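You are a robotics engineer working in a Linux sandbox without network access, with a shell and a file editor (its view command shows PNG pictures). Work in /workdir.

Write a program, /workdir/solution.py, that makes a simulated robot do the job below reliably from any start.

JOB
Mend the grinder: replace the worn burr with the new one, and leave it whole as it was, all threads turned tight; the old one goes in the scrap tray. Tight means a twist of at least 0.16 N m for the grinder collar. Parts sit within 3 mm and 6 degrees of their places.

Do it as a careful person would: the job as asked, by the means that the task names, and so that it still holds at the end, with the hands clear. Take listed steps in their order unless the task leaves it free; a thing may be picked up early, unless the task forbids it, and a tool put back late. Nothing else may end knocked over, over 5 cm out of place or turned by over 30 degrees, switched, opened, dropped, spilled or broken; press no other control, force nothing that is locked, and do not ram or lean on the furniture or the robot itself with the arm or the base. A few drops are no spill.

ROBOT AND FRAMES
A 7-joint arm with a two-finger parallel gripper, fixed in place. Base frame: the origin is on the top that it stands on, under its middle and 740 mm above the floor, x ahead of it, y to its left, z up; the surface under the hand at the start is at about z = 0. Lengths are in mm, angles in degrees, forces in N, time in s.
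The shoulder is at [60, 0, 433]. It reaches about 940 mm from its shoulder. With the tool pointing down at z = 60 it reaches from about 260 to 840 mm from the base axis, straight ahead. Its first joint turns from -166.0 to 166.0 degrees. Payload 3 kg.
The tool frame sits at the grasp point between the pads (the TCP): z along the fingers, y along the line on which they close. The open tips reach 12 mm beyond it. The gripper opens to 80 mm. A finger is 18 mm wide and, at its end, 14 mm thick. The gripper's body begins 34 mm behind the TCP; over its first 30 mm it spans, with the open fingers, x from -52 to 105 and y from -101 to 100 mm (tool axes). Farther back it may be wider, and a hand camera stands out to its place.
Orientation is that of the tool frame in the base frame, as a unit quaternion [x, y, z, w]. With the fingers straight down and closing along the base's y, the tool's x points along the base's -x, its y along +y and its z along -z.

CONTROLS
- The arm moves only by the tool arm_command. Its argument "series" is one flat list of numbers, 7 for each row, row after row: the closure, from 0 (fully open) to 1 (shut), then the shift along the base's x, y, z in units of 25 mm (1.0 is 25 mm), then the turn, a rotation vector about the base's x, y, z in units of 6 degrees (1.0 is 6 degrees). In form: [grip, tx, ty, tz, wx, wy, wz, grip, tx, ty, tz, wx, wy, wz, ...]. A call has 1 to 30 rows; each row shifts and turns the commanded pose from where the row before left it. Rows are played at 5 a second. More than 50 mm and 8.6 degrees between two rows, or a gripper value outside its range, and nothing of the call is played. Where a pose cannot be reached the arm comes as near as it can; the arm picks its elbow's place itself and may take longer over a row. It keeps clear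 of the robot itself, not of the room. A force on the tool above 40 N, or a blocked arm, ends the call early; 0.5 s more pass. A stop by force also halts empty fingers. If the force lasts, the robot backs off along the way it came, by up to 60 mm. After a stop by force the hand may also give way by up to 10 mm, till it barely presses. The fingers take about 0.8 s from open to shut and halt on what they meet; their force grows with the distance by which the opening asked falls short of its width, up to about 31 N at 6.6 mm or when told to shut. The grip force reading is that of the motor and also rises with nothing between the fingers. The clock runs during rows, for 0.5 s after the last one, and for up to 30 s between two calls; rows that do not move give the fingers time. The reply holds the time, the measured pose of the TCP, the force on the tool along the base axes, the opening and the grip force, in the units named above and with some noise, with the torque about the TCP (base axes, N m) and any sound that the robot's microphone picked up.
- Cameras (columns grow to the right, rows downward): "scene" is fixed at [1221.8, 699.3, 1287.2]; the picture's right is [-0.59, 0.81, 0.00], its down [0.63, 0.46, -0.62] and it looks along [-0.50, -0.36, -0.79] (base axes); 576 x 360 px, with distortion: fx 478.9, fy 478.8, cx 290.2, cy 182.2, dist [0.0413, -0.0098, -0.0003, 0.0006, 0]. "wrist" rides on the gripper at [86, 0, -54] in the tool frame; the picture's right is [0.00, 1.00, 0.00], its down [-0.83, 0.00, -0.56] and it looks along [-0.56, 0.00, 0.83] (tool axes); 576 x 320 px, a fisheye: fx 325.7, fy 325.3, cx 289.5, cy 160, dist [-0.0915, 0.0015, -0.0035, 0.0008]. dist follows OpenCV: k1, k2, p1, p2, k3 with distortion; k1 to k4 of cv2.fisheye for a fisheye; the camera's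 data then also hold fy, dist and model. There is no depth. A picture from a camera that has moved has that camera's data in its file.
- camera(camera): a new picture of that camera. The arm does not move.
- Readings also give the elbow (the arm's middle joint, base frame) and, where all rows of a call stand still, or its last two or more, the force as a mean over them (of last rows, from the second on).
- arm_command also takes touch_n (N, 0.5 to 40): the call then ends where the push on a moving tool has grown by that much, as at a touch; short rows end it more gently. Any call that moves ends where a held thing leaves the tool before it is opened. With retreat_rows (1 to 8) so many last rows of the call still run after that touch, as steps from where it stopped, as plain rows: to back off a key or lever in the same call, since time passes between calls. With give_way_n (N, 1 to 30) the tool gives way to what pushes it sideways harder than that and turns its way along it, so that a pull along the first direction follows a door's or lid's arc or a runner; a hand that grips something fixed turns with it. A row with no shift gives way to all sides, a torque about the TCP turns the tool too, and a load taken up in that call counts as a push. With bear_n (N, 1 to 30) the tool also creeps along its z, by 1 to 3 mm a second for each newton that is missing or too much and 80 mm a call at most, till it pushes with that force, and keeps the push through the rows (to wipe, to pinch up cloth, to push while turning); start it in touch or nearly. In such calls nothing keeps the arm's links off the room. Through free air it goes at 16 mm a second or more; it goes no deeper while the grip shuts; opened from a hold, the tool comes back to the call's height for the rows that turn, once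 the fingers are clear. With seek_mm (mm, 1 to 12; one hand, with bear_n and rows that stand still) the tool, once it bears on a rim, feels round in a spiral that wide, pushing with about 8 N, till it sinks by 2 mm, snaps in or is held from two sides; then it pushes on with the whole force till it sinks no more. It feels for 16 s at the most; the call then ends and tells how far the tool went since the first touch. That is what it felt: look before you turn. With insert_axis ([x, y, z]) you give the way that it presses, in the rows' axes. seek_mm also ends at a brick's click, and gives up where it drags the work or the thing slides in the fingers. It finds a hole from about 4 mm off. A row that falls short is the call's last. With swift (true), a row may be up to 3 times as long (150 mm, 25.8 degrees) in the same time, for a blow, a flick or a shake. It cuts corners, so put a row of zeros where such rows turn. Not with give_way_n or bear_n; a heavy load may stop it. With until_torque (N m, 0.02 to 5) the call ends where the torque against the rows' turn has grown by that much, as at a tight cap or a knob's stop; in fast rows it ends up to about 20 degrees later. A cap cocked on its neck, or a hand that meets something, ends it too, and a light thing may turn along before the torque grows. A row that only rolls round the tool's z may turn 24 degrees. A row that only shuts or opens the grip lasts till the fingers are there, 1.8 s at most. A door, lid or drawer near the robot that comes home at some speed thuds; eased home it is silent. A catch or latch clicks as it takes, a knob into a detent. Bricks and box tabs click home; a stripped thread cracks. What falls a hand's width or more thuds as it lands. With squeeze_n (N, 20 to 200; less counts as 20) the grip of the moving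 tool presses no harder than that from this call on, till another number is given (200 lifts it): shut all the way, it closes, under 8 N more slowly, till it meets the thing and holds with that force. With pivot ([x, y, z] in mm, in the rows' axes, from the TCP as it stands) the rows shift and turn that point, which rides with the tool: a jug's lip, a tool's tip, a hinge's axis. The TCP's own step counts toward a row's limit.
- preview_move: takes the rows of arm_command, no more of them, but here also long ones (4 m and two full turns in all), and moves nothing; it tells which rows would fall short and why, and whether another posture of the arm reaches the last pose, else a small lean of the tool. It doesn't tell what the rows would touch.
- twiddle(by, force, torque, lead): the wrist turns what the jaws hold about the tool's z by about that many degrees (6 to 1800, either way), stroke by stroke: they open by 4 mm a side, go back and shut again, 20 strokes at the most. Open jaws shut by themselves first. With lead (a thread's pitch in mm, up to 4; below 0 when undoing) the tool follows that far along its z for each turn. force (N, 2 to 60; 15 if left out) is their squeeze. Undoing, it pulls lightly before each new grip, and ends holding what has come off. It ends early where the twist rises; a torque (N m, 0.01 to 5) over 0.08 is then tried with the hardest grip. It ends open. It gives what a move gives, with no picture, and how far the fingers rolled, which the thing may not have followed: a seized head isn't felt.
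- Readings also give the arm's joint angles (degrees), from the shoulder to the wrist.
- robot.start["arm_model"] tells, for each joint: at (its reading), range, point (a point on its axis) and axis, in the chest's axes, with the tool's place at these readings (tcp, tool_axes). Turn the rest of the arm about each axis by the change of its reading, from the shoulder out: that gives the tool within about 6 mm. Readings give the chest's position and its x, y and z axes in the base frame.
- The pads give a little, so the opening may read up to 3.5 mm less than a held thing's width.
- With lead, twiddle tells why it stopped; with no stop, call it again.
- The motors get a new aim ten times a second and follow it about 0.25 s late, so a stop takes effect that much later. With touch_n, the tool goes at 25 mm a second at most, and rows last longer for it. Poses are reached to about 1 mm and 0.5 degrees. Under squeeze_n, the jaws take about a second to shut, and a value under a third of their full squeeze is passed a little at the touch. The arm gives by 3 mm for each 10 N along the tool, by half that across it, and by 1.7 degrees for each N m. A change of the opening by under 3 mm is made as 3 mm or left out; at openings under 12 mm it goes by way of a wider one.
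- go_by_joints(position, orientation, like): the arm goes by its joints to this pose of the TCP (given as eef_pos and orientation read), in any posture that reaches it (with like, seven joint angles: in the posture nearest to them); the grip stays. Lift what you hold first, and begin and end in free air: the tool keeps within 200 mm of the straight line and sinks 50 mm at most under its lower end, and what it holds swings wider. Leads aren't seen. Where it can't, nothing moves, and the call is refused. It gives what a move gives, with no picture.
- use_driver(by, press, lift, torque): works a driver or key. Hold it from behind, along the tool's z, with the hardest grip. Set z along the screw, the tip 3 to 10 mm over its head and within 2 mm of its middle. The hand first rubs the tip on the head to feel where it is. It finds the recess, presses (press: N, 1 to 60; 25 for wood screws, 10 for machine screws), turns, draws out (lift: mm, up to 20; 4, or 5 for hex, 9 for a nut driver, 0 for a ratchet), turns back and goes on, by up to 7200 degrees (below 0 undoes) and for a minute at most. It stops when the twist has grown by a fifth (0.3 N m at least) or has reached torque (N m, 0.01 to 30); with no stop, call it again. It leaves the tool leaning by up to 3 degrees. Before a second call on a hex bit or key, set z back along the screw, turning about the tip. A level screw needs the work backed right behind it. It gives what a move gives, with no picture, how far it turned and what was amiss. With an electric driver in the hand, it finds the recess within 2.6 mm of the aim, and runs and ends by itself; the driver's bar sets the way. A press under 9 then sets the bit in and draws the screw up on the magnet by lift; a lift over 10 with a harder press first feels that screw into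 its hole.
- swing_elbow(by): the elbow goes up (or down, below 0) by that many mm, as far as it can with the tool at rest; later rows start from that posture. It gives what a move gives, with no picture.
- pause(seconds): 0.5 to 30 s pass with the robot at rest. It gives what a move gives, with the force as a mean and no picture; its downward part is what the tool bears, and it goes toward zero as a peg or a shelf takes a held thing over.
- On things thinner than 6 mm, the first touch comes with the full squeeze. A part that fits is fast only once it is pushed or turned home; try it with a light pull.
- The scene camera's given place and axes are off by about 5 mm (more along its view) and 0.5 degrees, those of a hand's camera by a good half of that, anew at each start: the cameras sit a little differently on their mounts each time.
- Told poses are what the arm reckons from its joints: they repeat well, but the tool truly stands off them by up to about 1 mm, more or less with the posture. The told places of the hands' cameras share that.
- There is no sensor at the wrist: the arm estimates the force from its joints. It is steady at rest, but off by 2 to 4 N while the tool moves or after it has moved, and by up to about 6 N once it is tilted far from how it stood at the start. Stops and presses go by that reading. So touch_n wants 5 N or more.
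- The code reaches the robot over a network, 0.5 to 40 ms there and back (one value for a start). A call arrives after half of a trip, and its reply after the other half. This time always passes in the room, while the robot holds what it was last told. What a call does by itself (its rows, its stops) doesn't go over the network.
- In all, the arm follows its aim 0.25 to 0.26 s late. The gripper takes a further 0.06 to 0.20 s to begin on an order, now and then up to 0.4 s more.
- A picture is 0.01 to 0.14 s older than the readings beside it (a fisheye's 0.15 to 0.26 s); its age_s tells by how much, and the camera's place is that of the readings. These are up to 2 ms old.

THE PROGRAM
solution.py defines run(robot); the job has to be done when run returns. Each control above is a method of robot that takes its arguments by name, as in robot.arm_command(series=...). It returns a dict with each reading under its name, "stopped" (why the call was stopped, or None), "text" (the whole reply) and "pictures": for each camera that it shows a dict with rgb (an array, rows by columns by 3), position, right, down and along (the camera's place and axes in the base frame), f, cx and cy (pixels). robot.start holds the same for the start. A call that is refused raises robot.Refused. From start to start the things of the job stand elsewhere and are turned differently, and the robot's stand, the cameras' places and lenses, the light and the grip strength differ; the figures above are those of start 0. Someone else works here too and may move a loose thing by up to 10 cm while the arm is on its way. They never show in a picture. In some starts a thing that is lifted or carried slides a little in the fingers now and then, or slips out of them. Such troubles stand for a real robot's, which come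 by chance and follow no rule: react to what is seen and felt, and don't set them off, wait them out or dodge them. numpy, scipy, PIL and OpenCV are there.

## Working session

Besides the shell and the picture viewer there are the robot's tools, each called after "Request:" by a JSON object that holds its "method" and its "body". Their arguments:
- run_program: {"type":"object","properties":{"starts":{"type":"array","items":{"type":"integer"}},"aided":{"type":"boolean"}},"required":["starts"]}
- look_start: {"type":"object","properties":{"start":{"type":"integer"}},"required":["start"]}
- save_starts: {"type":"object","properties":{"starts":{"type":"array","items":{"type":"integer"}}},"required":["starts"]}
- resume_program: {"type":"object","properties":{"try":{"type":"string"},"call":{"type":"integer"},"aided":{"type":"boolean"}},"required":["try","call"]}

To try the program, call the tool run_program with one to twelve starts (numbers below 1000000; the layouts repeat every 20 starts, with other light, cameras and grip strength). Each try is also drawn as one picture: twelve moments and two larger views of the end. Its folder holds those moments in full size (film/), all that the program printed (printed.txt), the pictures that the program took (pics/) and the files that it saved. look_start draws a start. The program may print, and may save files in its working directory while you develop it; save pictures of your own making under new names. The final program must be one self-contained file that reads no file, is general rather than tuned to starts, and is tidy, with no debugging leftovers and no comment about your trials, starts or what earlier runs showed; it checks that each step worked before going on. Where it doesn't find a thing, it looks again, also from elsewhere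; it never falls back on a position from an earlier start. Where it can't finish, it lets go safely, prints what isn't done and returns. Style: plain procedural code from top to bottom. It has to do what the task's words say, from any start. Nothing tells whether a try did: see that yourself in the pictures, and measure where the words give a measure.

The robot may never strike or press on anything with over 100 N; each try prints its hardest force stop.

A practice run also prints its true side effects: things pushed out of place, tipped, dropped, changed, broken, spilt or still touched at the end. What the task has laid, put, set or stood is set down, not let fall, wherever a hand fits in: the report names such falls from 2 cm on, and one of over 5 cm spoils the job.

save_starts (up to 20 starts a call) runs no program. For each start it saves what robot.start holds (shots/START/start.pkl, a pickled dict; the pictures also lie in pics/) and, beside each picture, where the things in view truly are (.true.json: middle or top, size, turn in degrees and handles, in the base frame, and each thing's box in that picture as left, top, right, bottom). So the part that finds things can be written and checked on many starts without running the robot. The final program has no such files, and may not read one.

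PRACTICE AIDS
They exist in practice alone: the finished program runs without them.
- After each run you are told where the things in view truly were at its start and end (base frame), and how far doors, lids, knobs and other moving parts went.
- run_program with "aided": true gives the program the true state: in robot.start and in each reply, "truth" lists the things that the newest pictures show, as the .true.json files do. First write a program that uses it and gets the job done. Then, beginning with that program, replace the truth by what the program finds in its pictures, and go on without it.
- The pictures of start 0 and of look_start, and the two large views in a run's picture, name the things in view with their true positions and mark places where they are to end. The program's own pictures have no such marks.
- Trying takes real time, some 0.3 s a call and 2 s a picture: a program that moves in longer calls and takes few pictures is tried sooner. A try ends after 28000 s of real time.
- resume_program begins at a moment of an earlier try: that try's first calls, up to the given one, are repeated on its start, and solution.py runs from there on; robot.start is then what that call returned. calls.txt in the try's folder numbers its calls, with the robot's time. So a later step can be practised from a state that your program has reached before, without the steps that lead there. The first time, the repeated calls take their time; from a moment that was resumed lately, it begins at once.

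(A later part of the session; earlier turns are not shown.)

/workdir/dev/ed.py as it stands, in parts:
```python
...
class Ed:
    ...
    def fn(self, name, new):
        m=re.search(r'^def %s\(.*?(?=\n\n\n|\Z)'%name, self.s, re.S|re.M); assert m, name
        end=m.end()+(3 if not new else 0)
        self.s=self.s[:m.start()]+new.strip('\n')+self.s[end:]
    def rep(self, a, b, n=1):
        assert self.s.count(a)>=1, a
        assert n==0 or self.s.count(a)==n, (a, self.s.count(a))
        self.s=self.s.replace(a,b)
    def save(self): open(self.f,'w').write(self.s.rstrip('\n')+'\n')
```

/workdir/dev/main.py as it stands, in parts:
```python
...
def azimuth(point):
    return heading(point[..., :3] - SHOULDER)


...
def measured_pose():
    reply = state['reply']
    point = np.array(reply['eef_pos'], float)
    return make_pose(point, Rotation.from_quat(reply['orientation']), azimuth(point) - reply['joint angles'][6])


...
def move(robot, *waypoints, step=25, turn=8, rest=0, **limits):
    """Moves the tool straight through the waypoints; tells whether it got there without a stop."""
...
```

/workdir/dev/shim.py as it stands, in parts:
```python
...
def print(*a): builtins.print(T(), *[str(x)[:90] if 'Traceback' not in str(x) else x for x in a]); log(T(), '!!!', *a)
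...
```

Request:
{"method": "run_program", "body": {"starts": [55,41,44,50,42,43,45,47,49,51,53,57]}}

```text
start 55: the program ran to its end; ended at 653 s after 350 calls; force stops 0; side effects: none; picture: runs/030_start55/film.png
truly, at the start (base frame, mm): new burr middle [160.0, -173.0, 12.0], turned 43.0 degrees; bean hopper middle [403.0, -276.0, 187.0], turned -45.0 degrees; hopper lid middle [403.0, -276.0, 239.0], turned -45.0 degrees; grinder collar middle [403.0, -276.0, 133.0], turned -45.0 degrees; scrap tray top [523.0, -481.0, 4.0], turned -45.0 degrees; leaflet middle [343.0, 120.0, 133.0], turned -55.0 degrees
truly, at the end (base frame, mm): bean hopper middle [403.0, -276.0, 187.0], turned -45.0 degrees; hopper lid middle [403.0, -276.0, 239.0], turned -49.0 degrees; grinder collar middle [403.0, -276.0, 133.0], turned -87.0 degrees; worn burr middle [526.0, -481.0, 16.0], turned -37.0 degrees; scrap tray top [523.0, -481.0, 4.0], turned -45.0 degrees; grinder body middle [384.0, -295.0, 64.0], turned -45.0 degrees
[349 649s] The grinder is mended.
[350 653s] real 634 s, cpu 34

start 41: the program ran to its end; ended at 639 s after 329 calls; force stops 0; side effects: none; picture: runs/030_start41/film.png
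truly, at the start (base frame, mm): new burr middle [269.0, 221.0, 12.0], turned -95.0 degrees; bean hopper middle [276.0, 403.0, 187.0], turned 45.0 degrees; hopper lid middle [276.0, 403.0, 239.0], turned 45.0 degrees; grinder collar middle [276.0, 403.0, 133.0], turned 45.0 degrees; scrap tray top [481.0, 523.0, 4.0], turned 45.0 degrees; leaflet middle [-2.0, 464.0, 133.0], turned 45.0 degrees; grinder body middle [295.0, 384.0, 64.0], turned 45.0 degrees
truly, at the end (base frame, mm): bean hopper middle [276.0, 402.0, 187.0], turned 62.0 degrees; hopper lid middle [275.0, 403.0, 239.0], turned 45.0 degrees; grinder collar middle [276.0, 403.0, 133.0], turned 20.0 degrees; worn burr middle [481.0, 525.0, 16.0], turned 49.0 degrees; scrap tray top [481.0, 523.0, 4.0], turned 45.0 degrees; grinder body middle [295.0, 384.0, 64.0], turned 45.0 degrees; leaflet middle [-2.0, 464.0, 133.0], turned 45.0 degrees
[328 636s] The grinder is mended.
[329 639s] real 620 s, cpu 30

start 44: the program ran to its end; ended at 678 s after 361 calls; force stops 0; side effects: none; picture: runs/030_start44/film.png
truly, at the start (base frame, mm): new burr middle [206.0, 287.0, 12.0], turned -25.0 degrees; bean hopper middle [276.0, 403.0, 187.0], turned 45.0 degrees; hopper lid middle [276.0, 403.0, 239.0], turned 45.0 degrees; grinder collar middle [276.0, 403.0, 133.0], turned 45.0 degrees; scrap tray top [481.0, 523.0, 4.0], turned 45.0 degrees; leaflet middle [-33.0, 468.0, 133.0], turned 50.0 degrees; grinder body middle [295.0, 384.0, 64.0], turned 45.0 degrees
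truly, at the end (base frame, mm): bean hopper middle [275.0, 403.0, 187.0], turned 48.0 degrees; hopper lid middle [275.0, 403.0, 239.0], turned 45.0 degrees; grinder collar middle [275.0, 403.0, 133.0], turned 4.0 degrees; worn burr middle [481.0, 527.0, 16.0], turned 49.0 degrees; scrap tray top [481.0, 524.0, 4.0], turned 45.0 degrees; grinder body middle [295.0, 383.0, 64.0], turned 44.0 degrees
[223 371s] the fingers met something beside the ring; trying again
[360 674s] The grinder is mended.
[361 678s] real 635 s, cpu 34

start 50: the program ran to its end; ended at 672 s after 363 calls; force stops 0; side effects: none; picture: runs/030_start50/film.png
truly, at the start (base frame, mm): new burr middle [279.0, -32.0, 12.0], turned -158.0 degrees; bean hopper middle [430.0, 90.0, 187.0], turned 0.0 degrees; hopper lid middle [430.0, 90.0, 239.0], turned 0.0 degrees; grinder collar middle [430.0, 90.0, 133.0], turned 0.0 degrees; scrap tray top [660.0, 30.0, 4.0], turned 0.0 degrees
truly, at the end (base frame, mm): bean hopper middle [429.0, 90.0, 187.0], turned 18.0 degrees; hopper lid middle [430.0, 91.0, 239.0], turned 0.0 degrees; grinder collar middle [430.0, 90.0, 133.0], turned -41.0 degrees; worn burr middle [662.0, 31.0, 16.0], turned 4.0 degrees; scrap tray top [660.0, 30.0, 4.0], turned 0.0 degrees; grinder body middle [430.0, 63.0, 64.0], turned 0.0 degrees
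[362 669s] The grinder is mended.
[363 672s] real 630 s, cpu 34

start 42: the program ran to its end; ended at 595 s after 311 calls; force stops 0; side effects: none; picture: runs/030_start42/film.png
truly, at the start (base frame, mm): new burr middle [181.0, -229.0, 12.0], turned -10.0 degrees; bean hopper middle [403.0, -276.0, 187.0], turned -45.0 degrees; hopper lid middle [403.0, -276.0, 239.0], turned -45.0 degrees; grinder collar middle [403.0, -276.0, 133.0], turned -45.0 degrees; scrap tray top [523.0, -481.0, 4.0], turned -45.0 degrees
truly, at the end (base frame, mm): bean hopper middle [403.0, -275.0, 187.0], turned -42.0 degrees; hopper lid middle [404.0, -276.0, 239.0], turned -45.0 degrees; grinder collar middle [403.0, -276.0, 133.0], turned -85.0 degrees; worn burr middle [526.0, -481.0, 16.0], turned -37.0 degrees; scrap tray top [523.0, -481.0, 4.0], turned -45.0 degrees; grinder body middle [383.0, -295.0, 64.0], turned -45.0 degrees
[310 591s] The grinder is mended.
[311 595s] real 578 s, cpu 31

start 43: the program ran to its end; ended at 675 s after 361 calls; force stops 0; side effects: none; picture: runs/030_start43/film.png
truly, at the start (base frame, mm): new burr middle [321.0, 740.0, 12.0], turned 119.0 degrees; bean hopper middle [219.0, 445.0, 187.0], turned -135.0 degrees; hopper lid middle [219.0, 445.0, 239.0], turned -135.0 degrees; grinder collar middle [219.0, 445.0, 133.0], turned -135.0 degrees; scrap tray top [14.0, 325.0, 4.0], turned -135.0 degrees; leaflet middle [537.0, 436.0, 133.0], turned -120.0 degrees
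truly, at the end (base frame, mm): bean hopper middle [219.0, 445.0, 187.0], turned -103.0 degrees; hopper lid middle [219.0, 445.0, 239.0], turned -136.0 degrees; grinder collar middle [219.0, 445.0, 133.0], turned 171.0 degrees; worn burr middle [15.0, 323.0, 16.0], turned 27.0 degrees; scrap tray top [14.0, 325.0, 4.0], turned -135.0 degrees; grinder body middle [200.0, 465.0, 64.0], turned -135.0 degrees
[68 100s] the hopper slipped out of the fingers; trying again
[360 671s] The grinder is mended.
[361 675s] real 646 s, cpu 36

start 45: the program ran to its end; ended at 618 s after 339 calls; force stops 0; side effects: none; picture: runs/030_start45/film.png
truly, at the start (base frame, mm): new burr middle [253.0, 232.0, 12.0], turned 18.0 degrees; bean hopper middle [276.0, 403.0, 187.0], turned 45.0 degrees; hopper lid middle [276.0, 403.0, 239.0], turned 45.0 degrees; grinder collar middle [276.0, 403.0, 133.0], turned 45.0 degrees; scrap tray top [481.0, 523.0, 4.0], turned 45.0 degrees; grinder body middle [295.0, 384.0, 64.0], turned 45.0 degrees
truly, at the end (base frame, mm): bean hopper middle [275.0, 403.0, 187.0], turned 63.0 degrees; hopper lid middle [275.0, 403.0, 239.0], turned 103.0 degrees; grinder collar middle [276.0, 403.0, 133.0], turned 20.0 degrees; worn burr middle [481.0, 527.0, 16.0], turned 49.0 degrees; scrap tray top [481.0, 524.0, 4.0], turned 45.0 degrees; grinder body middle [295.0, 384.0, 64.0], turned 45.0 degrees
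[308 563s] the fingers did not close on the lid; trying again
[338 614s] The grinder is mended.
[339 618s] real 610 s, cpu 32

start 47: the program ran to its end; ended at 654 s after 360 calls; force stops 0; side effects: none; picture: runs/030_start47/film.png
truly, at the start (base frame, mm): new burr middle [335.0, 203.0, 12.0], turned -146.0 degrees; bean hopper middle [311.0, 368.0, 187.0], turned 45.0 degrees; hopper lid middle [311.0, 368.0, 239.0], turned 45.0 degrees; grinder collar middle [311.0, 368.0, 133.0], turned 45.0 degrees; scrap tray top [516.0, 488.0, 4.0], turned 45.0 degrees
truly, at the end (base frame, mm): bean hopper middle [310.0, 368.0, 187.0], turned 31.0 degrees; hopper lid middle [310.0, 369.0, 239.0], turned 45.0 degrees; grinder collar middle [311.0, 368.0, 133.0], turned 19.0 degrees; worn burr middle [516.0, 491.0, 16.0], turned 51.0 degrees; scrap tray top [516.0, 488.0, 4.0], turned 45.0 degrees; grinder body middle [330.0, 348.0, 64.0], turned 44.0 degrees
[359 650s] The grinder is mended.
[360 654s] real 644 s, cpu 32

start 49: the program ran to its end; ended at 623 s after 332 calls; force stops 0; side effects: none; picture: runs/030_start49/film.png
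truly, at the start (base frame, mm): new burr middle [724.0, -279.0, 12.0], turned 70.0 degrees; bean hopper middle [445.0, -219.0, 187.0], turned 135.0 degrees; hopper lid middle [445.0, -219.0, 239.0], turned 135.0 degrees; grinder collar middle [445.0, -219.0, 133.0], turned 135.0 degrees; scrap tray top [325.0, -14.0, 4.0], turned 135.0 degrees; grinder body middle [465.0, -200.0, 64.0], turned 135.0 degrees
truly, at the end (base frame, mm): bean hopper middle [445.0, -219.0, 187.0], turned 136.0 degrees; hopper lid middle [445.0, -219.0, 239.0], turned 134.0 degrees; grinder collar middle [445.0, -219.0, 133.0], turned 93.0 degrees; worn burr middle [323.0, -13.0, 16.0], turned 147.0 degrees; scrap tray top [325.0, -14.0, 4.0], turned 135.0 degrees; grinder body middle [465.0, -200.0, 64.0], turned 135.0 degrees
[331 619s] The grinder is mended.
[332 623s] real 604 s, cpu 36

start 51: the program ran to its end; ended at 637 s after 340 calls; force stops 0; side effects: none; picture: runs/030_start51/film.png
truly, at the start (base frame, mm): new burr middle [589.0, 270.0, 12.0], turned 38.0 degrees; bean hopper middle [420.0, 210.0, 187.0], turned -180.0 degrees; hopper lid middle [420.0, 210.0, 239.0], turned -180.0 degrees; grinder collar middle [420.0, 210.0, 133.0], turned -180.0 degrees; scrap tray top [190.0, 270.0, 4.0], turned -180.0 degrees
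truly, at the end (base frame, mm): bean hopper middle [420.0, 210.0, 187.0], turned -179.0 degrees; hopper lid middle [420.0, 210.0, 239.0], turned 180.0 degrees; grinder collar middle [420.0, 210.0, 133.0], turned 141.0 degrees; worn burr middle [194.0, 284.0, 16.0], turned -10.0 degrees; scrap tray top [190.0, 270.0, 4.0], turned -180.0 degrees; grinder body middle [420.0, 238.0, 64.0], turned 180.0 degrees
[339 633s] The grinder is mended.
[340 637s] real 630 s, cpu 32

start 53: the program ran to its end; ended at 665 s after 357 calls; force stops 0; side effects: none; picture: runs/030_start53/film.png
truly, at the start (base frame, mm): new burr middle [186.0, 285.0, 12.0], turned 27.0 degrees; bean hopper middle [311.0, 368.0, 187.0], turned 45.0 degrees; hopper lid middle [311.0, 368.0, 239.0], turned 45.0 degrees; grinder collar middle [311.0, 368.0, 133.0], turned 45.0 degrees; scrap tray top [516.0, 488.0, 4.0], turned 45.0 degrees; leaflet middle [-24.0, 478.0, 133.0], turned 54.0 degrees
truly, at the end (base frame, mm): bean hopper middle [311.0, 368.0, 187.0], turned 32.0 degrees; hopper lid middle [312.0, 369.0, 239.0], turned 57.0 degrees; grinder collar middle [311.0, 368.0, 133.0], turned 6.0 degrees; worn burr middle [516.0, 493.0, 16.0], turned 52.0 degrees; scrap tray top [516.0, 488.0, 4.0], turned 45.0 degrees; grinder body middle [330.0, 348.0, 64.0], turned 45.0 degrees
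[356 662s] The grinder is mended.
[357 665s] real 628 s, cpu 34

start 57: the program ran to its end; ended at 662 s after 341 calls; force stops 0; side effects: none; picture: runs/030_start57/film.png
truly, at the start (base frame, mm): new burr middle [232.0, 706.0, 12.0], turned 39.0 degrees; bean hopper middle [219.0, 445.0, 187.0], turned -135.0 degrees; hopper lid middle [219.0, 445.0, 239.0], turned -135.0 degrees; grinder collar middle [219.0, 445.0, 133.0], turned -135.0 degrees; scrap tray top [14.0, 325.0, 4.0], turned -135.0 degrees
truly, at the end (base frame, mm): bean hopper middle [220.0, 445.0, 187.0], turned -134.0 degrees; hopper lid middle [219.0, 446.0, 239.0], turned -135.0 degrees; grinder collar middle [219.0, 445.0, 133.0], turned -175.0 degrees; worn burr middle [13.0, 324.0, 16.0], turned 27.0 degrees; scrap tray top [14.0, 325.0, 4.0], turned -135.0 degrees; grinder body middle [200.0, 465.0, 64.0], turned -135.0 degrees
[340 659s] The grinder is mended.
[341 662s] real 633 s, cpu 35
```

View /workdir/runs/030_start55/film.png

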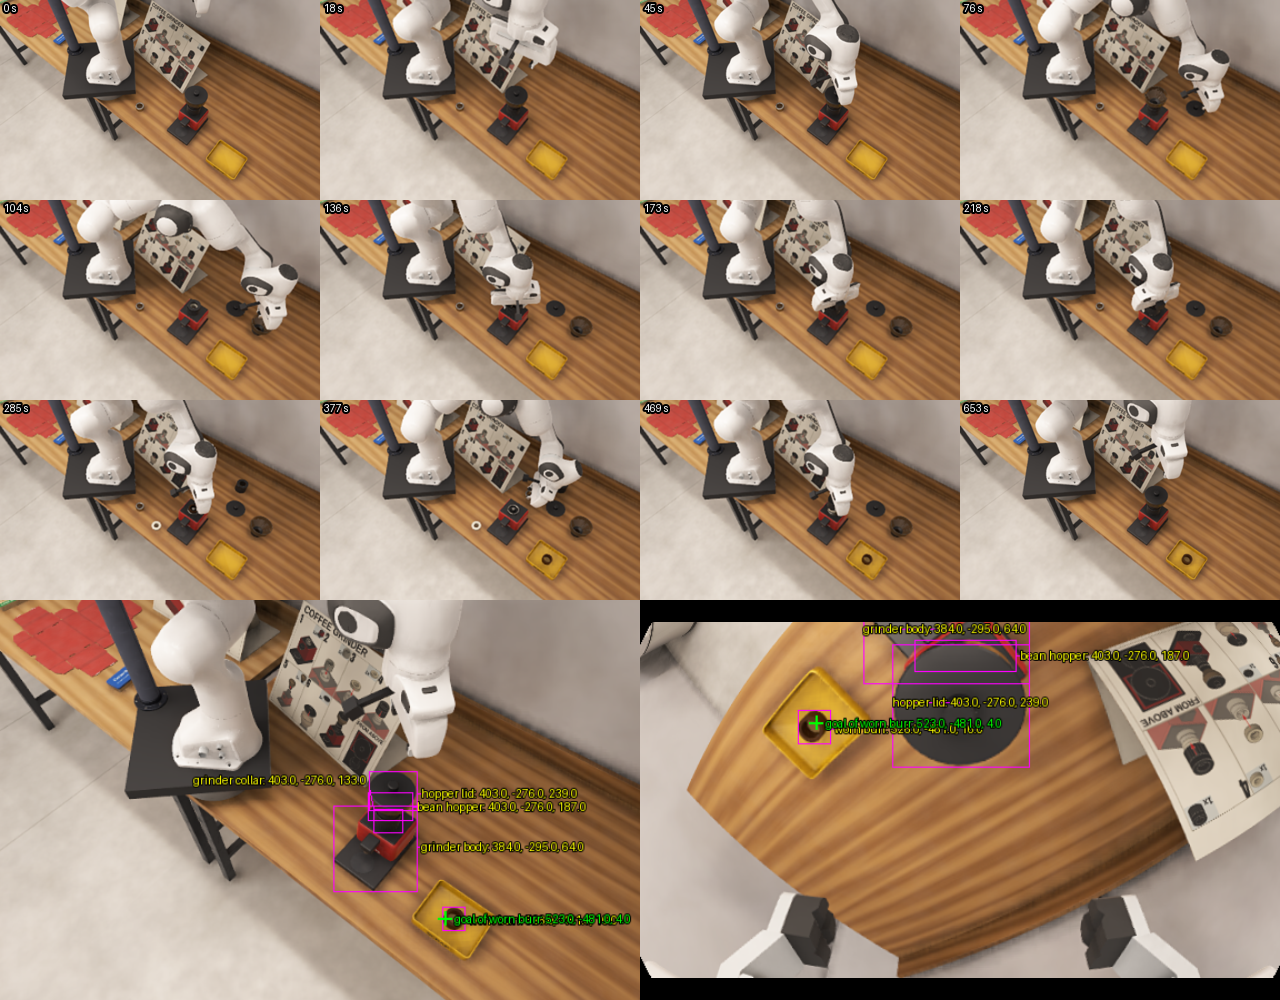

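```bash
cd /workdir/runs; for s in 44 45 43; do echo "== $s"; grep -n -B5 -A8 '!!!.*trying' 030_start$s/log.txt | cut -c1-230; done; echo; grep -h ' tight ' 030_start*/log.txt; grep -h twiddle 030_start*/log.txt | cut -c1-330 | head -14
```

```text
== 44
45-[212 355s] pic 32 see new burr [275.2 402.8 105. ] lean [0. 0.] m 0.89 
46-    [213 359s] straighten [  43.   46.   18.  110.  -27.   28. -132.] [  50.   44.   11.  111.  -17.   27. -138.]
47-[217 362s] pic 33 see ring [347.9 479.2   0. ] lean [0. 0.] m 0.87 
48-[220 365s] pic 34 see ring [348.2 479.1   0. ] lean [0. 0.] m 0.94 
49-[223 371s]    stop {'step': 4, 'touch_n': 7} [ 1.5  1.3  3.6 -0.3  0.4 -0. ]
50:[223 371s] !!! the fingers met something beside the ring; trying again
51-[229 382s] pic 35 see new burr [275.1 402.9 105. ] lean [0. 0.] m 0.91 
52-[232 387s] pic 36 see ring [348.1 479.    0. ] lean [0. 0.] m 0.80 
53-[236 394s] grip ring [348.1 479.   19.   59.   36.   -0. ] err [ 0.3 -0.  -0.4 -0.1  0.  -0.1] op 44.6 j [63. 63. -5. 81.  5. 72. -3.]
54-[243 413s] pic 37 held ring [-10.8   0.   15.1] [33.7  0. ] change [0. 0. 0.] at [105.3 333.4  37.1] 
55-[245 418s]    down False [ 0.3 -0.2  0.1] F [-1.7, -3.3, 1.4] [105.6 333.5   4.6  22.2  36.    0. ] [ 70.  41.   4. 138.  47.  35.   4.]
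56-[251 436s] pic 38 see ring [105.3 333.8   0. ] lean [0. 0.] m 0.92 
57-[255 446s] grip ring [105.3 333.8  15.  142.3   0.    0. ] err [-0.3 -0.1  0.5  0.   0.1 -0. ] op 44.6 j [ 82.  42.   2. 154.   4. -16. -63.]
58-[261 456s] pic 39 held ring [ 0.3  0.2 15.5] [ 0.1 -0. ] change [0.1 0.2 0. ] at [274.9 402.8 162.6] 
== 45
65-[290 536s] pic 44 held hopper [ -0.8 -43.8  81. ] [-0.1 -0.6] change [-0.8  1.  -0.3] at [275.2 404.2 182. ] 
66-[292 542s]    down False [-0.4 -0.   0.5] F [-0.3, 1.9, -0.8] [233.4 389.4 215.3 106.8  -0.1  -0.6] [ 67.   3.  -1. 152.  -1.  24. -40.]
67-[297 547s] pic 45 see hopper [275.5 403.8 143. ] lean [0. 0.] m 0.84 
68-[300 549s] pic 46 see hopper [275.4 403.6 143. ] lean [0. 0.] m 0.84 
69-[303 556s] pic 47 see lid [366.2 633.    0. ] lean [0. 0.] m 0.90 
70:[308 563s] !!! the fingers did not close on the lid; trying again
71-[312 571s] pic 48 see hopper [275.8 403.7 143. ] lean [0. 0.] m 0.87 
72-[316 579s] pic 49 see lid [397.1 700.2   0. ] lean [0. 0.] m 0.84 
73-[320 585s] pic 50 see lid [396.  699.8   0. ] lean [0. 0.] m 0.87 
74-[324 591s] grip lid [396.  699.8  25.   34.3   0.    0. ] err [ 0.1  0.  -0.5 -0.2  0.   0. ] op 20.7 j [64. 87.  0. 36. -1. 58. 30.]
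75-[331 604s] pic 51 held lid [-1.5 -0.  24.1] [-0.9  0.1] change [-1.6 -0.  -0.4] at [275.6 405.  261.9] 
76-[333 609s]    down False [-0.1 -0.3 -0.1] F [0.7, -0.4, -1.4] [276.4 401.9 239.8 106.8  -0.9   0.1] [ 58.   3.   3. 146.   1.  30. -46.]
77-[338 614s] pic 52 see lid [275.8 403.1 224. ] lean [0. 0.] m 0.86 
78-[338 614s] !!! The grinder is mended.
== 43
5-[53 77s]    down False [ 0.2  1.3 -0.2] F [2.0, 0.1, -1.2] [368.9 635.5  11.  124.1  -0.3  -0. ] [ 64.  66.  -0.  77.   1.  37. -60.]
6-[58 82s] pic 13 see lid [369.  635.6   0. ] lean [0. 0.] m 0.83 
7-[61 88s] pic 14 see hopper [218.3 446.5 143. ] lean [0. 0.] m 0.80 
8-[65 95s] grip hopper [177.9 427.2 224.  115.4   0.    0. ] err [ 0.   0.1 -0.4  0.4 -0.  -0.3] op 3.2 j [ 71.   6.   3. 148.  -1.  26. -40.]
9-    [68 98s] arm_command [249.6, 369.3, 272.3] op 0.0 F [2.1, -1.2, -1.7] ['stopped in row 9: the held thing left the tool; the commanded pose is now the measured one']
10:[68 100s] !!! the hopper slipped out of the fingers; trying again
11-[72 106s] pic 15 see hopper [239.3 321.3  18. ] lean [-44.4 -29.1] m 0.78 
12-[77 123s] stood up [170.8 276.4  94.  120.1   0.    0. ] [ 55.  16.   3. 156.  -6.   8. -56.]
13-[81 127s] pic 16 see hopper [247.7 328.8   0. ] lean [0. 0.] m 0.84 
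14-[85 132s] pic 17 see collar [218.3 445.1 109. ] lean [0. 0.] m 0.75 
15-[89 138s] grip collar [218.3 445.1 148.  115.4   0.    0. ] err [ 0.7 -0.5  0.1 -0.1  0.1 -0.1] op 57.6 j [ 70.  21.   0. 142.  -1.  17. -44.]
16-[95 151s]    stop {'step': 1.5, 'touch_n': 8} [ 0.   0.  -7.9  0.   0.   0. ]
17-[101 166s]    stop {'step': 1.5, 'touch_n': 8} [ 0.  0. -8.  0.  0.  0.]
18-[107 181s]    stop {'step': 1.5, 'touch_n': 8} [ 0.   0.  -8.   0.1 -0.  -0. ]

[275 554s] tight True [0.02, -0.03, 0.55] -1.2341284993139112
[260 515s] tight True [0.31, 0.07, 0.63] -0.3773453933824946
[307 596s] tight True [0.19, 0.01, 0.72] -1.4578819499506608
[306 593s] tight True [-0.03, -0.22, 0.77] -0.890582195319368
[267 505s] tight True [-0.06, -0.01, 0.47] -0.9882858586286858
[305 568s] tight True [0.04, 0.14, 0.9] -3.293187429611123
[276 534s] tight True [0.01, 0.2, 0.58] -1.0112809693521445
[308 590s] tight True [-0.16, 0.06, 0.52] -0.016734754141438657
[288 555s] tight True [0.08, 0.28, 0.59] -0.6986586038420768
[281 548s] tight True [-0.39, -0.16, 0.75] -0.11856312790568779
[298 571s] tight True [0.12, 0.39, 0.77] -0.4841173585106189
[286 576s] tight True [0.02, 0.14, 0.41] -0.21254405038936852
    [269 470s] twiddle [276.0, 403.0, 145.4] op 73.1 F [-1.0, 0.1, 1.5] ['fingers rolled: 1042.0', 'strokes: 8', 'stopped: the twist at the wrist rose to the torque asked for']
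    [255 432s] twiddle [403.2, -274.6, 145.2] op 73.7 F [0.6, -1.7, 1.2] ['fingers rolled: 1042.0', 'strokes: 8', 'stopped: the twist at the wrist rose to the torque asked for']
    [299 503s] twiddle [218.2, 445.7, 146.8] op 72.0 F [3.2, 0.8, -0.8] ['fingers rolled: 1080.0', 'strokes: 7']
    [300 568s] twiddle [218.2, 446.0, 146.9] op 71.6 F [1.6, -0.2, -1.2] ['fingers rolled: 1.0', 'strokes: 2', 'stopped: the twist at the wrist rose to the torque asked for']
    [300 510s] twiddle [275.6, 402.7, 145.6] op 71.8 F [-0.9, 1.0, -1.1] ['fingers rolled: 1042.0', 'strokes: 8', 'stopped: the twist at the wrist rose to the torque asked for']
    [261 421s] twiddle [276.0, 403.3, 145.2] op 73.1 F [1.1, 2.5, 0.8] ['fingers rolled: 1042.0', 'strokes: 8', 'stopped: the twist at the wrist rose to the torque asked for']
    [296 482s] twiddle [311.3, 366.5, 148.0] op 71.8 F [1.2, -0.6, 0.1] ['fingers rolled: 1042.0', 'strokes: 8', 'stopped: the twist at the wrist rose to the torque asked for']
    [270 451s] twiddle [446.3, -218.0, 145.9] op 72.4 F [1.5, -0.3, 0.9] ['fingers rolled: 1042.0', 'strokes: 8', 'stopped: the twist at the wrist rose to the torque asked for']
    [303 508s] twiddle [429.9, 90.1, 146.9] op 72.7 F [0.0, 1.4, 0.6] ['fingers rolled: 1042.0', 'strokes: 8', 'stopped: the twist at the wrist rose to the torque asked for']
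    [282 473s] twiddle [420.3, 209.6, 146.1] op 73.6 F [1.0, 0.1, -1.4] ['fingers rolled: 1042.0', 'strokes: 8', 'stopped: the twist at the wrist rose to the torque asked for']
    [276 465s] twiddle [311.1, 367.3, 145.2] op 73.2 F [-0.3, 2.0, 0.9] ['fingers rolled: 1042.0', 'strokes: 8', 'stopped: the twist at the wrist rose to the torque asked for']
    [292 489s] twiddle [403.4, -275.2, 146.1] op 73.6 F [1.9, -2.6, -0.7] ['fingers rolled: 1042.0', 'strokes: 8', 'stopped: the twist at the wrist rose to the torque asked for']
    [280 486s] twiddle [219.2, 445.4, 146.2] op 73.0 F [1.0, 0.3, -1.0] ['fingers rolled: 1080.0', 'strokes: 7']
    [281 549s] twiddle [219.0, 446.5, 146.4] op 73.0 F [0.3, 0.2, -0.7] ['fingers rolled: 1.0', 'strokes: 2', 'stopped: the twist at the wrist rose to the torque asked for']
```

```bash
cd /workdir/runs; cut -c1-200 030_start44/log.txt | sed -n 1,50p; cat ../dev/off.py; ls 030_start44 030_start44/pics | head -30
```

```text
[35 45s] survey mount [ 2.8  3.2  5.9  0.1 -0.2  0.1] G [275.4 403.4   0. ] tray [482.9 523.9   4. ] burr [205.6 287.    0. ] lean [0. 0.] m 0.89 [60.1, 0.2, 1.8, 145.3, 0.3, 34.3, -45.6]
[38 50s] pic 11 see lid [275.4 403.5 224. ] lean [0. 0.] m 0.87 
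[42 56s] grip lid [275.4 403.5 249.  106.9   0.    0. ] err [-0.5  0.2  0.4  0.2 -0.2 -0.1] op 20.5 j [ 59.   3.   3. 146.  -0.  31. -45.]
[47 66s] pic 12 held lid [ 0.9 -0.1 25.4] [-0.2 -0. ] change [ 0.5 -0.1  0. ] at [366.  633.1  38.4] 
[49 72s]    down False [-0.3  0.1 -0.1] F [-2.9, -0.5, 3.3] [365.3 634.3  11.4  94.3  -0.2  -0. ] [ 64.  65.   0.  79.  -0.  36. -30.]
[54 77s] pic 13 see lid [364.9 633.5   0. ] lean [0. 0.] m 0.89 
[58 84s] pic 14 see hopper [275.7 404.3 143. ] lean [0. 0.] m 0.81 
[63 91s] grip hopper [232.8 391.3 224.  106.9   0.    0. ] err [ 0.1  0.2 -0.5 -0.4  0.2 -0.1] op 2.3 j [ 59.   4.   7. 151.  -2.  25. -39.]
    [66 99s] straighten [  54.   58.   21.   79.  -24.   47. -171.] [  69.   56.    2.   80.   -2.   44. -182.]
[69 101s] pic 15 held hopper [ -1.2 -44.9  80.6] [0.2 0. ] change [-0.8 -0.1  0. ] at [266.1 693.4  37.6] 
[71 108s]    down False [1.4 0.2 0.1] F [-2.5, 0.7, 1.6] [308.7 681.6  66.6 253.5   0.2   0. ] [  68.   61.    2.   76.   -3.   43. -182.]
[76 113s] pic 16 see hopper [266.9 693.4   0. ] lean [0. 0.] m 0.84 
    [77 118s] straighten [ 92.   9. -29. 146.  10.  26. -52.] [ 75.   8. -12. 146.   4.  26. -48.]
[81 122s] pic 17 see collar [275.5 403.7 109. ] lean [0. 0.] m 0.82 
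[85 128s] grip collar [275.5 403.7 148.  106.9   0.    0. ] err [-0.1  0.2  0.1  0.3 -0.1 -0.2] op 57.4 j [ 61.  20.   1. 144.  -1.  16. -44.]
[91 140s]    stop {'step': 1.5, 'touch_n': 8} [ 0.  0. -8.  0.  0.  0.]
[97 155s]    stop {'step': 1.5, 'touch_n': 8} [ 0.   0.  -8.   0.2  0.  -0. ]
[103 169s]    stop {'step': 1.5, 'touch_n': 8} [ 0.   0.  -8.  -0.1 -0.  -0. ]
[109 183s]    stop {'step': 1.5, 'touch_n': 8} [ 0.   0.  -8.  -0.1  0.  -0. ]
[115 197s]    stop {'step': 1.5, 'touch_n': 8} [ 0.   0.  -8.   0.1 -0.   0. ]
[121 212s]    stop {'step': 1.5, 'touch_n': 8} [ 0.  0. -8.  0.  0.  0.]
    [130 235s] straighten [  30.   40.   13.  124.  -28.   18. -130.] [  38.   39.    7.  125.  -15.   16. -139.]
[134 238s] pic 18 held collar [-0.4 -0.3 35.7] [0.1 0. ] change [-0.1 -0.3 -0. ] at [425.7 393.4  37.6] 
[136 243s]    down False [-0.2 -0.5  0.3] F [-1.8, -0.6, 2.0] [425.8 393.3  21.7 197.1   0.1   0. ] [  47.   45.    0.  122.   -1.   13. -149.]
[141 248s] pic 19 see collar [425.  392.9   0. ] lean [0. 0.] m 0.85 
[145 254s] pic 20 see ring [275.4 403.5 124. ] lean [0. 0.] m 0.93 
[149 260s] grip ring [275.4 403.5 139.  106.9   0.    0. ] err [-0.   0.3 -0.4 -0.1 -0.2 -0. ] op 44.8 j [ 60.  22.   1. 144.  -1.  14. -44.]
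    [152 267s] straighten [  44.   49.   16.  108.  -27.   26. -132.] [  51.   48.   10.  109.  -17.   24. -138.]
[156 271s] pic 21 held ring [ 0.7 -0.2 14.1] [ 0.3 -0. ] change [ 0.3 -0.2 -0.5] at [345.9 533.4  38.7] 
[158 276s]    down False [0.2 0.4 0.3] F [-2.2, 0.1, 3.3] [344.9 532.9   0.1 211.8   0.3  -0. ] [  63.   54.   -1.  106.    1.   20. -150.]
[163 281s] pic 22 see ring [345.4 533.3   0. ] lean [0. 0.] m 0.90 
    [164 285s] straighten [ 90.  12. -26. 145.  11.  24. -53.] [ 60.  10.   2. 146.  -2.  24. -43.]
[167 287s] pic 23 see worn burr [275.4 403.9 105. ] lean [0. 0.] m 0.87 
[171 294s] grip worn burr [275.4 403.9 133.5 106.9   0.    0. ] err [-0.8  0.6  0.3  0.1  0.  -0.3] op 41.4 j [ 60.  22.   1. 144.  -3.  14. -42.]
[176 302s] tray (array([480.4, 527.4,   4. ]), np.float64(1.1035713470854847))
[179 306s] pic 25 held worn burr [ 1.   0.  28.8] [ 0. -0.] change [0.2 0.  0. ] at [480.  527.2  42. ] 
[181 312s]    down False [0.9 0.9 0.1] F [-1.2, 0.2, 1.2] [480.1 528.4  18.8 111.4   0.   -0. ] [ 50.  60.   1.  88.  -2.  32. -59.]
[186 317s] pic 26 see worn burr [480.9 527.6   4. ] lean [0. 0.] m 0.85 
[190 323s] pic 28 see seat [275.5 403.1 105. ] lean [0. 0.] m 0.85 
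[193 327s] pic 29 see new burr [206.1 287.2   0. ] lean [0. 0.] m 0.73 
[197 334s] grip new burr [206.1 287.2  28.5  93.    0.    0. ] err [-0.   0.2 -0.3  0.2 -0.2 -0. ] op 41.4 j [ 63.  39.  -1. 157.  -2. -16. -29.]
[202 342s] pic 30 held new burr [-0.4 -0.1 28.2] [-0.2 -0. ] change [-0.6 -0.1 -0. ] at [276.1 403.7 143.3] 
[204 347s]    down False [-0.4  0.4 -0.3] F [-2.0, -0.1, 1.2] [275.5 402.7 125.  106.9  -0.2  -0. ] [ 60.  22.   2. 144.  -4.  13. -42.]
[209 352s] pic 31 see new burr [275.  403.1 105. ] lean [0. 0.] m 0.90 
[212 355s] pic 32 see new burr [275.2 402.8 105. ] lean [0. 0.] m 0.89 
    [213 359s] straighten [  43.   46.   18.  110.  -27.   28. -132.] [  50.   44.   11.  111.  -17.   27. -138.]
[217 362s] pic 33 see ring [347.9 479.2   0. ] lean [0. 0.] m 0.87 
[220 365s] pic 34 see ring [348.2 479.1   0. ] lean [0. 0.] m 0.94 
[223 371s]    stop {'step': 4, 'touch_n': 7} [ 1.5  1.3  3.6 -0.3  0.4 -0. ]
[223 371s] !!! the fingers met something beside the ring; trying again
import pickle,sys,glob,time
from main import *
import main
np.set_printoptions(precision=1, suppress=True, linewidth=200)
def load(run):
    P,S=pickle.load(open(glob.glob(f'../runs/{run}/log.pkl')[0],'rb')); state.update(S); state['wood']={}; state['arm']=pickle.load(open('../shots/0/start.pkl','rb'))['arm_model']; prepare(*P[0][:2]); prepare(*P[1][:2]); return P
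def at(P,i):
    p,r,x=P[i]; state.update(reply=r,held=x['held'],in_hand=x['in_hand'],where={k:dict(v) for k,v in x['where'].items()}); return prepare(p,r),x
def draw(pic,name,foot,axis=UP,px=400,pad=15):
    axes,eye=part_frame(pic,foot,axis); P,T,tag=outline(name,eye); W=P@axes+foot; uv=project(pic,W); hid=behind_fingers(pic,W)
    c=(uv.min(0)+uv.max(0))/2; h=(uv.max(0)-uv.min(0)).max()/2+pad; scale=px/2/h
    M=np.array([[-scale,0,px/2+c[0]*scale],[0,-scale,px/2+c[1]*scale]])
    im=cv2.warpAffine((255*(pic['rgb'][:,:,::-1]/255.)**0.7).astype(np.uint8),M,(px,px),flags=cv2.INTER_CUBIC)
    for p,hh in zip(uv@M[:,:2].T+M[:,2],hid): cv2.circle(im,(int(p[0]*8),int(p[1]*8)),8,(0,0,255) if hh else (0,255,0),-1,cv2.LINE_AA,3)
    return im
def sheet(ims,cols,f='/workdir/pics/m1.png'):
    ims=list(ims)
    while len(ims)%cols: ims.append(ims[0]*0)
    cv2.imwrite(f,np.vstack([np.hstack(ims[i:i+cols]) for i in range(0,len(ims),cols)]))
def mapimg(h=None,marks=()):
    h=state['heights'] if h is None else h
    im=cv2.applyColorMap(np.uint8(np.clip(h/300*255,0,255)),cv2.COLORMAP_JET); im[(h==0)]=(200,200,200); im[(state['inland']==0)&(h==0)]=(90,90,90)
    im=cv2.resize(im,None,fx=3,fy=3,interpolation=cv2.INTER_NEAREST); o=state['grid'][0,0]
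    px=lambda p:(int((p[0]-o[0])*.3+1),int((p[1]-o[1])*.3+1))
    for r in (300,720): cv2.circle(im,px(SHOULDER),int(r*.3),(0,0,0),1)
    for p,r,c in marks: cv2.circle(im,px(p),int(r*.3),c,1)
    return im[::-1].copy()
030_start44:
calls.txt
film
film.png
log.pkl
log.txt
pics
printed.txt
solution.py

030_start44/pics:
000_scene.json
000_scene.png
000_wrist.json
000_wrist.png
002_scene.json
002_scene.png
007_wrist.json
007_wrist.png
010_wrist.json
010_wrist.png
015_wrist.json
015_wrist.png
020_wrist.json
020_wrist.png
025_wrist.json
025_wrist.png
029_wrist.json
029_wrist.png
034_wrist.json
```

```bash
cd /workdir/dev && cat ed.py && cat > unused.py <<'EOF'
import ast,sys,collections
src=open('main.py').read(); tree=ast.parse(src)
loads=collections.Counter(n.id for n in ast.walk(tree) if isinstance(n,ast.Name) and isinstance(n.ctx,ast.Load))
for n in tree.body:
    names=[n.name] if isinstance(n,(ast.FunctionDef,ast.ClassDef)) else [x.id for t in getattr(n,'targets',[]) for x in ast.walk(t) if isinstance(x,ast.Name)]
    for k in names:
        if not loads[k]: print('unused global',k)
    if isinstance(n,ast.FunctionDef):
        st={x.id for x in ast.walk(n) if isinstance(x,ast.Name) and isinstance(x.ctx,ast.Store)}|{a.arg for a in n.args.args+n.args.kwonlyargs}
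        ld={x.id for x in ast.walk(n) if isinstance(x,ast.Name) and isinstance(x.ctx,ast.Load)}
        if st-ld-{'_'}: print('unused local',n.name,st-ld-{'_'})
import builtins
top={k for n in tree.body for k in ([n.name] if isinstance(n,(ast.FunctionDef,ast.ClassDef)) else [x.id for t in getattr(n,'targets',[]) for x in ast.walk(t) if isinstance(x,ast.Name)] + [a.asname or a.name for a in getattr(n,'names',[])])}
for n in tree.body:
    if isinstance(n,ast.FunctionDef):
        st={x.id for x in ast.walk(n) if isinstance(x,ast.Name) and isinstance(x.ctx,ast.Store)}|{x.arg for x in ast.walk(n) if isinstance(x,ast.arg)}|{x.name for x in ast.walk(n) if isinstance(x,(ast.FunctionDef,ast.ExceptHandler))}
        ld={x.id for x in ast.walk(n) if isinstance(x,ast.Name) and isinstance(x.ctx,ast.Load)}
        if ld-st-top-set(dir(builtins)): print('undefined',n.name,ld-st-top-set(dir(builtins)))
        sh=(st-{n.name})&top
        if sh: print('shadows',n.name,sh)
print('longest line',max(map(len,src.split('\n'))), 'over 130:',sum(len(l)>130 for l in src.split('\n')),'lines',src.count('\n'))
EOF
python3 unused.py; grep -h -E ' grip (hopper|lid|ring|collar) | down ' ../runs/030_start41/log.txt ../runs/030_start53/log.txt | cut -c1-140
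```

```text
import re
class Ed:
    def __init__(self, f='main.py'): self.f=f; self.s=open(f).read()
    def fn(self, name, new):
        m=re.search(r'^def %s\(.*?(?=\n\n\n|\Z)'%name, self.s, re.S|re.M); assert m, name
        end=m.end()+(3 if not new else 0)
        self.s=self.s[:m.start()]+new.strip('\n')+self.s[end:]
    def rep(self, a, b, n=1):
        assert self.s.count(a)>=1, a
        assert n==0 or self.s.count(a)==n, (a, self.s.count(a))
        self.s=self.s.replace(a,b)
    def save(self): open(self.f,'w').write(self.s.rstrip('\n')+'\n')
unused global run
longest line 143 over 130: 11 lines 1218
[40 52s] grip lid [275.8 403.2 249.  106.8   0.    0. ] err [ 0.2  0.1  0.9 -0.2  0.3 -0.1] op 20.6 j [ 67.   4.  -5. 146.  -0.  31. -45.]
[47 67s]    down False [-0.1  0.2 -0.4] F [-1.1, 0.3, 2.1] [385.7 652.9  11.9  93.5   0.3  -0. ] [ 66.  70.  -4.  68.   5.  42. -32.]
[59 85s] grip hopper [233.  390.8 224.  106.8   0.    0. ] err [-0.1 -0.  -0.2  0.3 -0.1  0.1] op 2.4 j [ 67.   4.  -1. 151.   0.  25. -41.]
[68 105s]    down False [-0.2  0.9  0.8] F [-1.1, 0.5, 2.6] [277.8 736.2  65.8 -16.5  -0.4  -0.3] [74. 71.  0. 56. -0. 53. 90.]
[81 126s] grip collar [276.  403.1 148.  106.8   0.    0. ] err [-0.4  0.3  0.1  0.2 -0.1  0.1] op 57.4 j [ 60.  20.   1. 144.  -1.  16. -44
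[131 239s]    down False [0.1 0.1 0.3] F [-1.9, 0.0, 1.8] [446.  372.8  21.4 194.    0.1  -0. ] [  45.   45.   -1.  122.    1.   13. -150.]
[144 255s] grip ring [275.8 402.8 139.  106.8   0.    0. ] err [ 0.2 -0.6  0.5 -0.2 -0.1  0.4] op 44.8 j [ 60.  21.   2. 144.  -0.  15. -45.
[153 280s]    down False [-0.3  0.3  0.1] F [-0.9, -0.3, 0.8] [107.1 332.    1.5 142.2  -0.1   0. ] [ 82.  42.   0. 154.   1. -16. -61.]
[177 325s]    down False [ 0.1 -0.3 -0.2] F [-0.3, 0.1, 2.6] [480.5 525.   18.9 111.3  -0.4  -0. ] [ 50.  59.   2.  90.  -2.  31. -59.]
[200 361s]    down False [ 0.6  0.4 11.9] F [-1.4, 0.8, 1.6] [275.9 401.6 125.3 106.8   0.2  -0. ] [ 64.  20.  -2. 144.   2.  16. -46.]
[206 370s]    down False [0.1 0.7 0.2] F [-0.9, -0.4, 1.8] [276.1 401.6 124.9 106.8  -2.6  -0.2] [ 60.  22.   2. 145.   5.  11. -50.]
[224 408s] grip ring [106.1 333.   15.  142.1   0.    0. ] err [0.3 0.1 0.2 0.2 0.1 0.1] op 44.8 j [ 84.  42.  -2. 154.  -5. -15. -55.]
[232 424s]    down False [ 0.7  0.2 -0.2] F [-0.3, -1.3, 2.8] [275.6 402.9 131.  106.8   0.1  -0. ] [ 66.  22.  -3. 144.   4.  15. -48.]
[248 442s] grip collar [446.6 373.   39.  179.    0.    0. ] err [ 0.7 -0.6  0.  -0.   0.   0.2] op 57.7 j [  43.   44.    0.  122.   -2.   
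[256 457s]    down False [-0.3  0.   0.9] F [0.1, 0.8, 2.1] [276.5 402.5 145.  106.8  -0.1  -0. ] [ 60.  19.   2. 145.  -2.  16. -44.]
[268 470s] grip collar [275.8 403.1 152.  106.8   0.    0. ] err [0.1 0.5 0.  0.2 0.4 0.3] op 57.7 j [ 58.  19.   3. 144.  -3.  17. -43.]
[292 576s] grip hopper [288.8 731.1  81.  -31.5   0.    0. ] err [ 0.4  0.2 -0.4  0.2 -0.  -0.1] op 3.1 j [ 72.  71.   0.  57.   0.  52. 104
[300 594s]    down False [ 0.  -0.   0.6] F [-1.3, 0.3, 2.3] [233.3 389.2 214.4 106.8  -0.2  -0.7] [ 59.   3.   7. 152.  -2.  24. -40.]
[316 615s] grip lid [385.6 652.4  25.   93.5   0.    0. ] err [ 0.4 -0.4  0.3  0.   0.1  0.1] op 20.6 j [ 63.  70.   1.  69.  -1.  42. -30.]
[323 631s]    down False [-0.4  0.4 -0.2] F [-1.4, 0.1, 2.4] [275.8 401.7 241.1 106.8   0.1   0. ] [ 58.   3.   4. 146.  -1.  31. -44.]
[44 55s] grip lid [310.7 366.6 249.  100.7   0.    0. ] err [-0.4  0.3  0.3 -0.1  0.2  0. ] op 20.8 j [ 56.   2.  -1. 148.  -0.  30. -45.]
[51 71s]    down False [ 0.7 -0.1 -0. ] F [0.3, 2.0, 2.2] [380.9 637.2  11.3  93.3   0.2   0. ] [ 65.  67.  -2.  75.   3.  38. -32.]
[63 89s] grip hopper [266.8 359.4 224.  100.7   0.    0. ] err [-0.   0.7  0.7  0.4 -0.3 -0. ] op 1.8 j [ 61.   2.  -1. 154.   0.  24. -41.]
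[71 105s]    down False [-0.1 -0.1  0.2] F [-0.3, 1.8, 1.6] [303.4 685.2  67.7 253.9  -0.3   0. ] [  68.   61.    3.   75.   -4.   44. -182.
[86 127s] grip collar [310.5 367.1 148.  100.7   0.    0. ] err [ 0.5 -0.2 -0.3 -0.5 -0.1  0.1] op 56.7 j [ 56.  19.  -0. 147.   1.  14. -45
[137 241s]    down False [0.6 0.9 0.3] F [0.4, 2.7, 1.0] [340.8 518.1  21.5 241.5   0.    0. ] [  59.   50.    2.  110.   -4.   20. -177.]
[151 261s] grip ring [310.5 366.7 139.  100.7   0.    0. ] err [ 0.3 -0.4  0.1  0.5  0.  -0.2] op 44.5 j [ 55.  20.   0. 146.  -0.  13. -45.
[158 276s]    down False [0.2 0.7 0. ] F [0.0, 1.8, -0.3] [460.9 597.    1.1 116.1   0.    0. ] [ 53.  70.   4.  71.  -6.  40. -57.]
[184 319s]    down False [ 0.4  0.2 -0.1] F [-0.5, 3.0, 1.7] [516.  491.4  18.  107.2   0.    0. ] [ 45.  59.   2.  90.  -3.  31. -58.]
[213 378s]    down False [0.3 0.7 0.1] F [0.3, 2.9, 0.6] [310.9 366.6 125.5 100.7   0.   -0. ] [ 53.  21.   2. 146.  -3.  12. -43.]
[229 398s] grip ring [460.6 598.5  15.  -18.8   0.    0. ] err [ 0.6  0.1  0.5  0.   0.1 -0. ] op 43.8 j [56. 70. -0. 71.  0. 40. 75.]
[238 415s]    down False [0.3 0.9 0.2] F [-0.8, 2.8, 2.7] [311.6 366.5 131.3 100.7   0.1  -0. ] [ 53.  20.   2. 146.  -2.  14. -43.]
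[255 436s] grip collar [340.9 516.7  39.  241.5   0.    0. ] err [-0.3 -0.2  0.7  0.1  0.1 -0.4] op 57.9 j [  58.   49.    3.  112.   -5.   
[263 452s]    down False [0.5 0.8 1.3] F [0.2, 1.3, 1.1] [311.9 367.6 146.5 100.7   0.1  -0. ] [ 55.  18.   1. 146.  -0.  16. -45.]
[275 465s] grip collar [310.7 366.9 152.  100.7   0.    0. ] err [ 0.4 -0.2  0.4 -0.1  0.1 -0.2] op 57.9 j [ 54.  18.   1. 147.  -2.  15. -4
[299 572s] grip hopper [306.2 695.9  81.  268.9   0.    0. ] err [-0.2 -0.   0.6 -0.  -0.2 -0.4] op 3.1 j [  68.   64.    4.   71.   -5.   4
[308 589s]    down False [0.6 0.8 0.1] F [-0.5, 3.0, 0.7] [267.  358.1 215.8 100.7  -0.5  -0.5] [ 63.   2.  -3. 154.  -0.  23. -40.]
[326 614s] grip lid [396.4 723.6  26.3  80.1 -12.    0. ] err [-0.6  0.2  0.8  0.3  0.  -0.1] op 20.8 j [ 65.  81.  -0.  49.   5.  38. -19.]
[334 628s]    down False [0.2 0.9 0.1] F [-0.9, 1.8, 0.9] [341.1 617.4  13.  185.5 -12.   -0. ] [  59.   64.    6.   80.    7.   43. -129.]
[343 640s] grip lid [341.  617.7  25.  185.5   0.    0. ] err [ 0.4 -0.3 -0.5  0.2 -0.2 -0.1] op 20.8 j [  65.   61.    0.   87.    0.   32.
[351 656s]    down False [0.4 0.4 0.1] F [-0.8, 1.1, 3.0] [311.5 367.2 240.3 100.7  -0.2   0. ] [ 61.   2.  -5. 148.   0.  30. -46.]
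```

```bash
cd /workdir/dev && python3 - <<'EOF'
from ed import Ed
e=Ed()
e.fn('hand_choices','''
def hand_choices(place, pitches):
    """Yaws and pitches that the hand may take at a part on the bench, and what speaks against each."""
    yaws, pitches = np.reshape(np.meshgrid([place['yaw'], *azimuth(place['foot']) + np.arange(-105, 196, 15)], pitches), (2, -1))
    turns = np.abs(yaws - place['yaw'])
    return yaws, pitches, 3 * (turns > 0) + 0.03 * turns + 14 * (pitches != 0) + 0.5 * np.abs(pitches)
''')
e.rep('''    for _ in range(25):
        move(robot, measured_pose() - [0, 0, 0, 1, 0, 0], rest=2)''','''    for _ in range(40):
        move(robot, measured_pose() - [0, 0, 0, 0.5, 0, 0], rest=2)''')
e.save()
EOF
python3 unused.py; cat main.py shim.py > ../solution.py
```

```text
unused global run
longest line 143 over 130: 11 lines 1219
```

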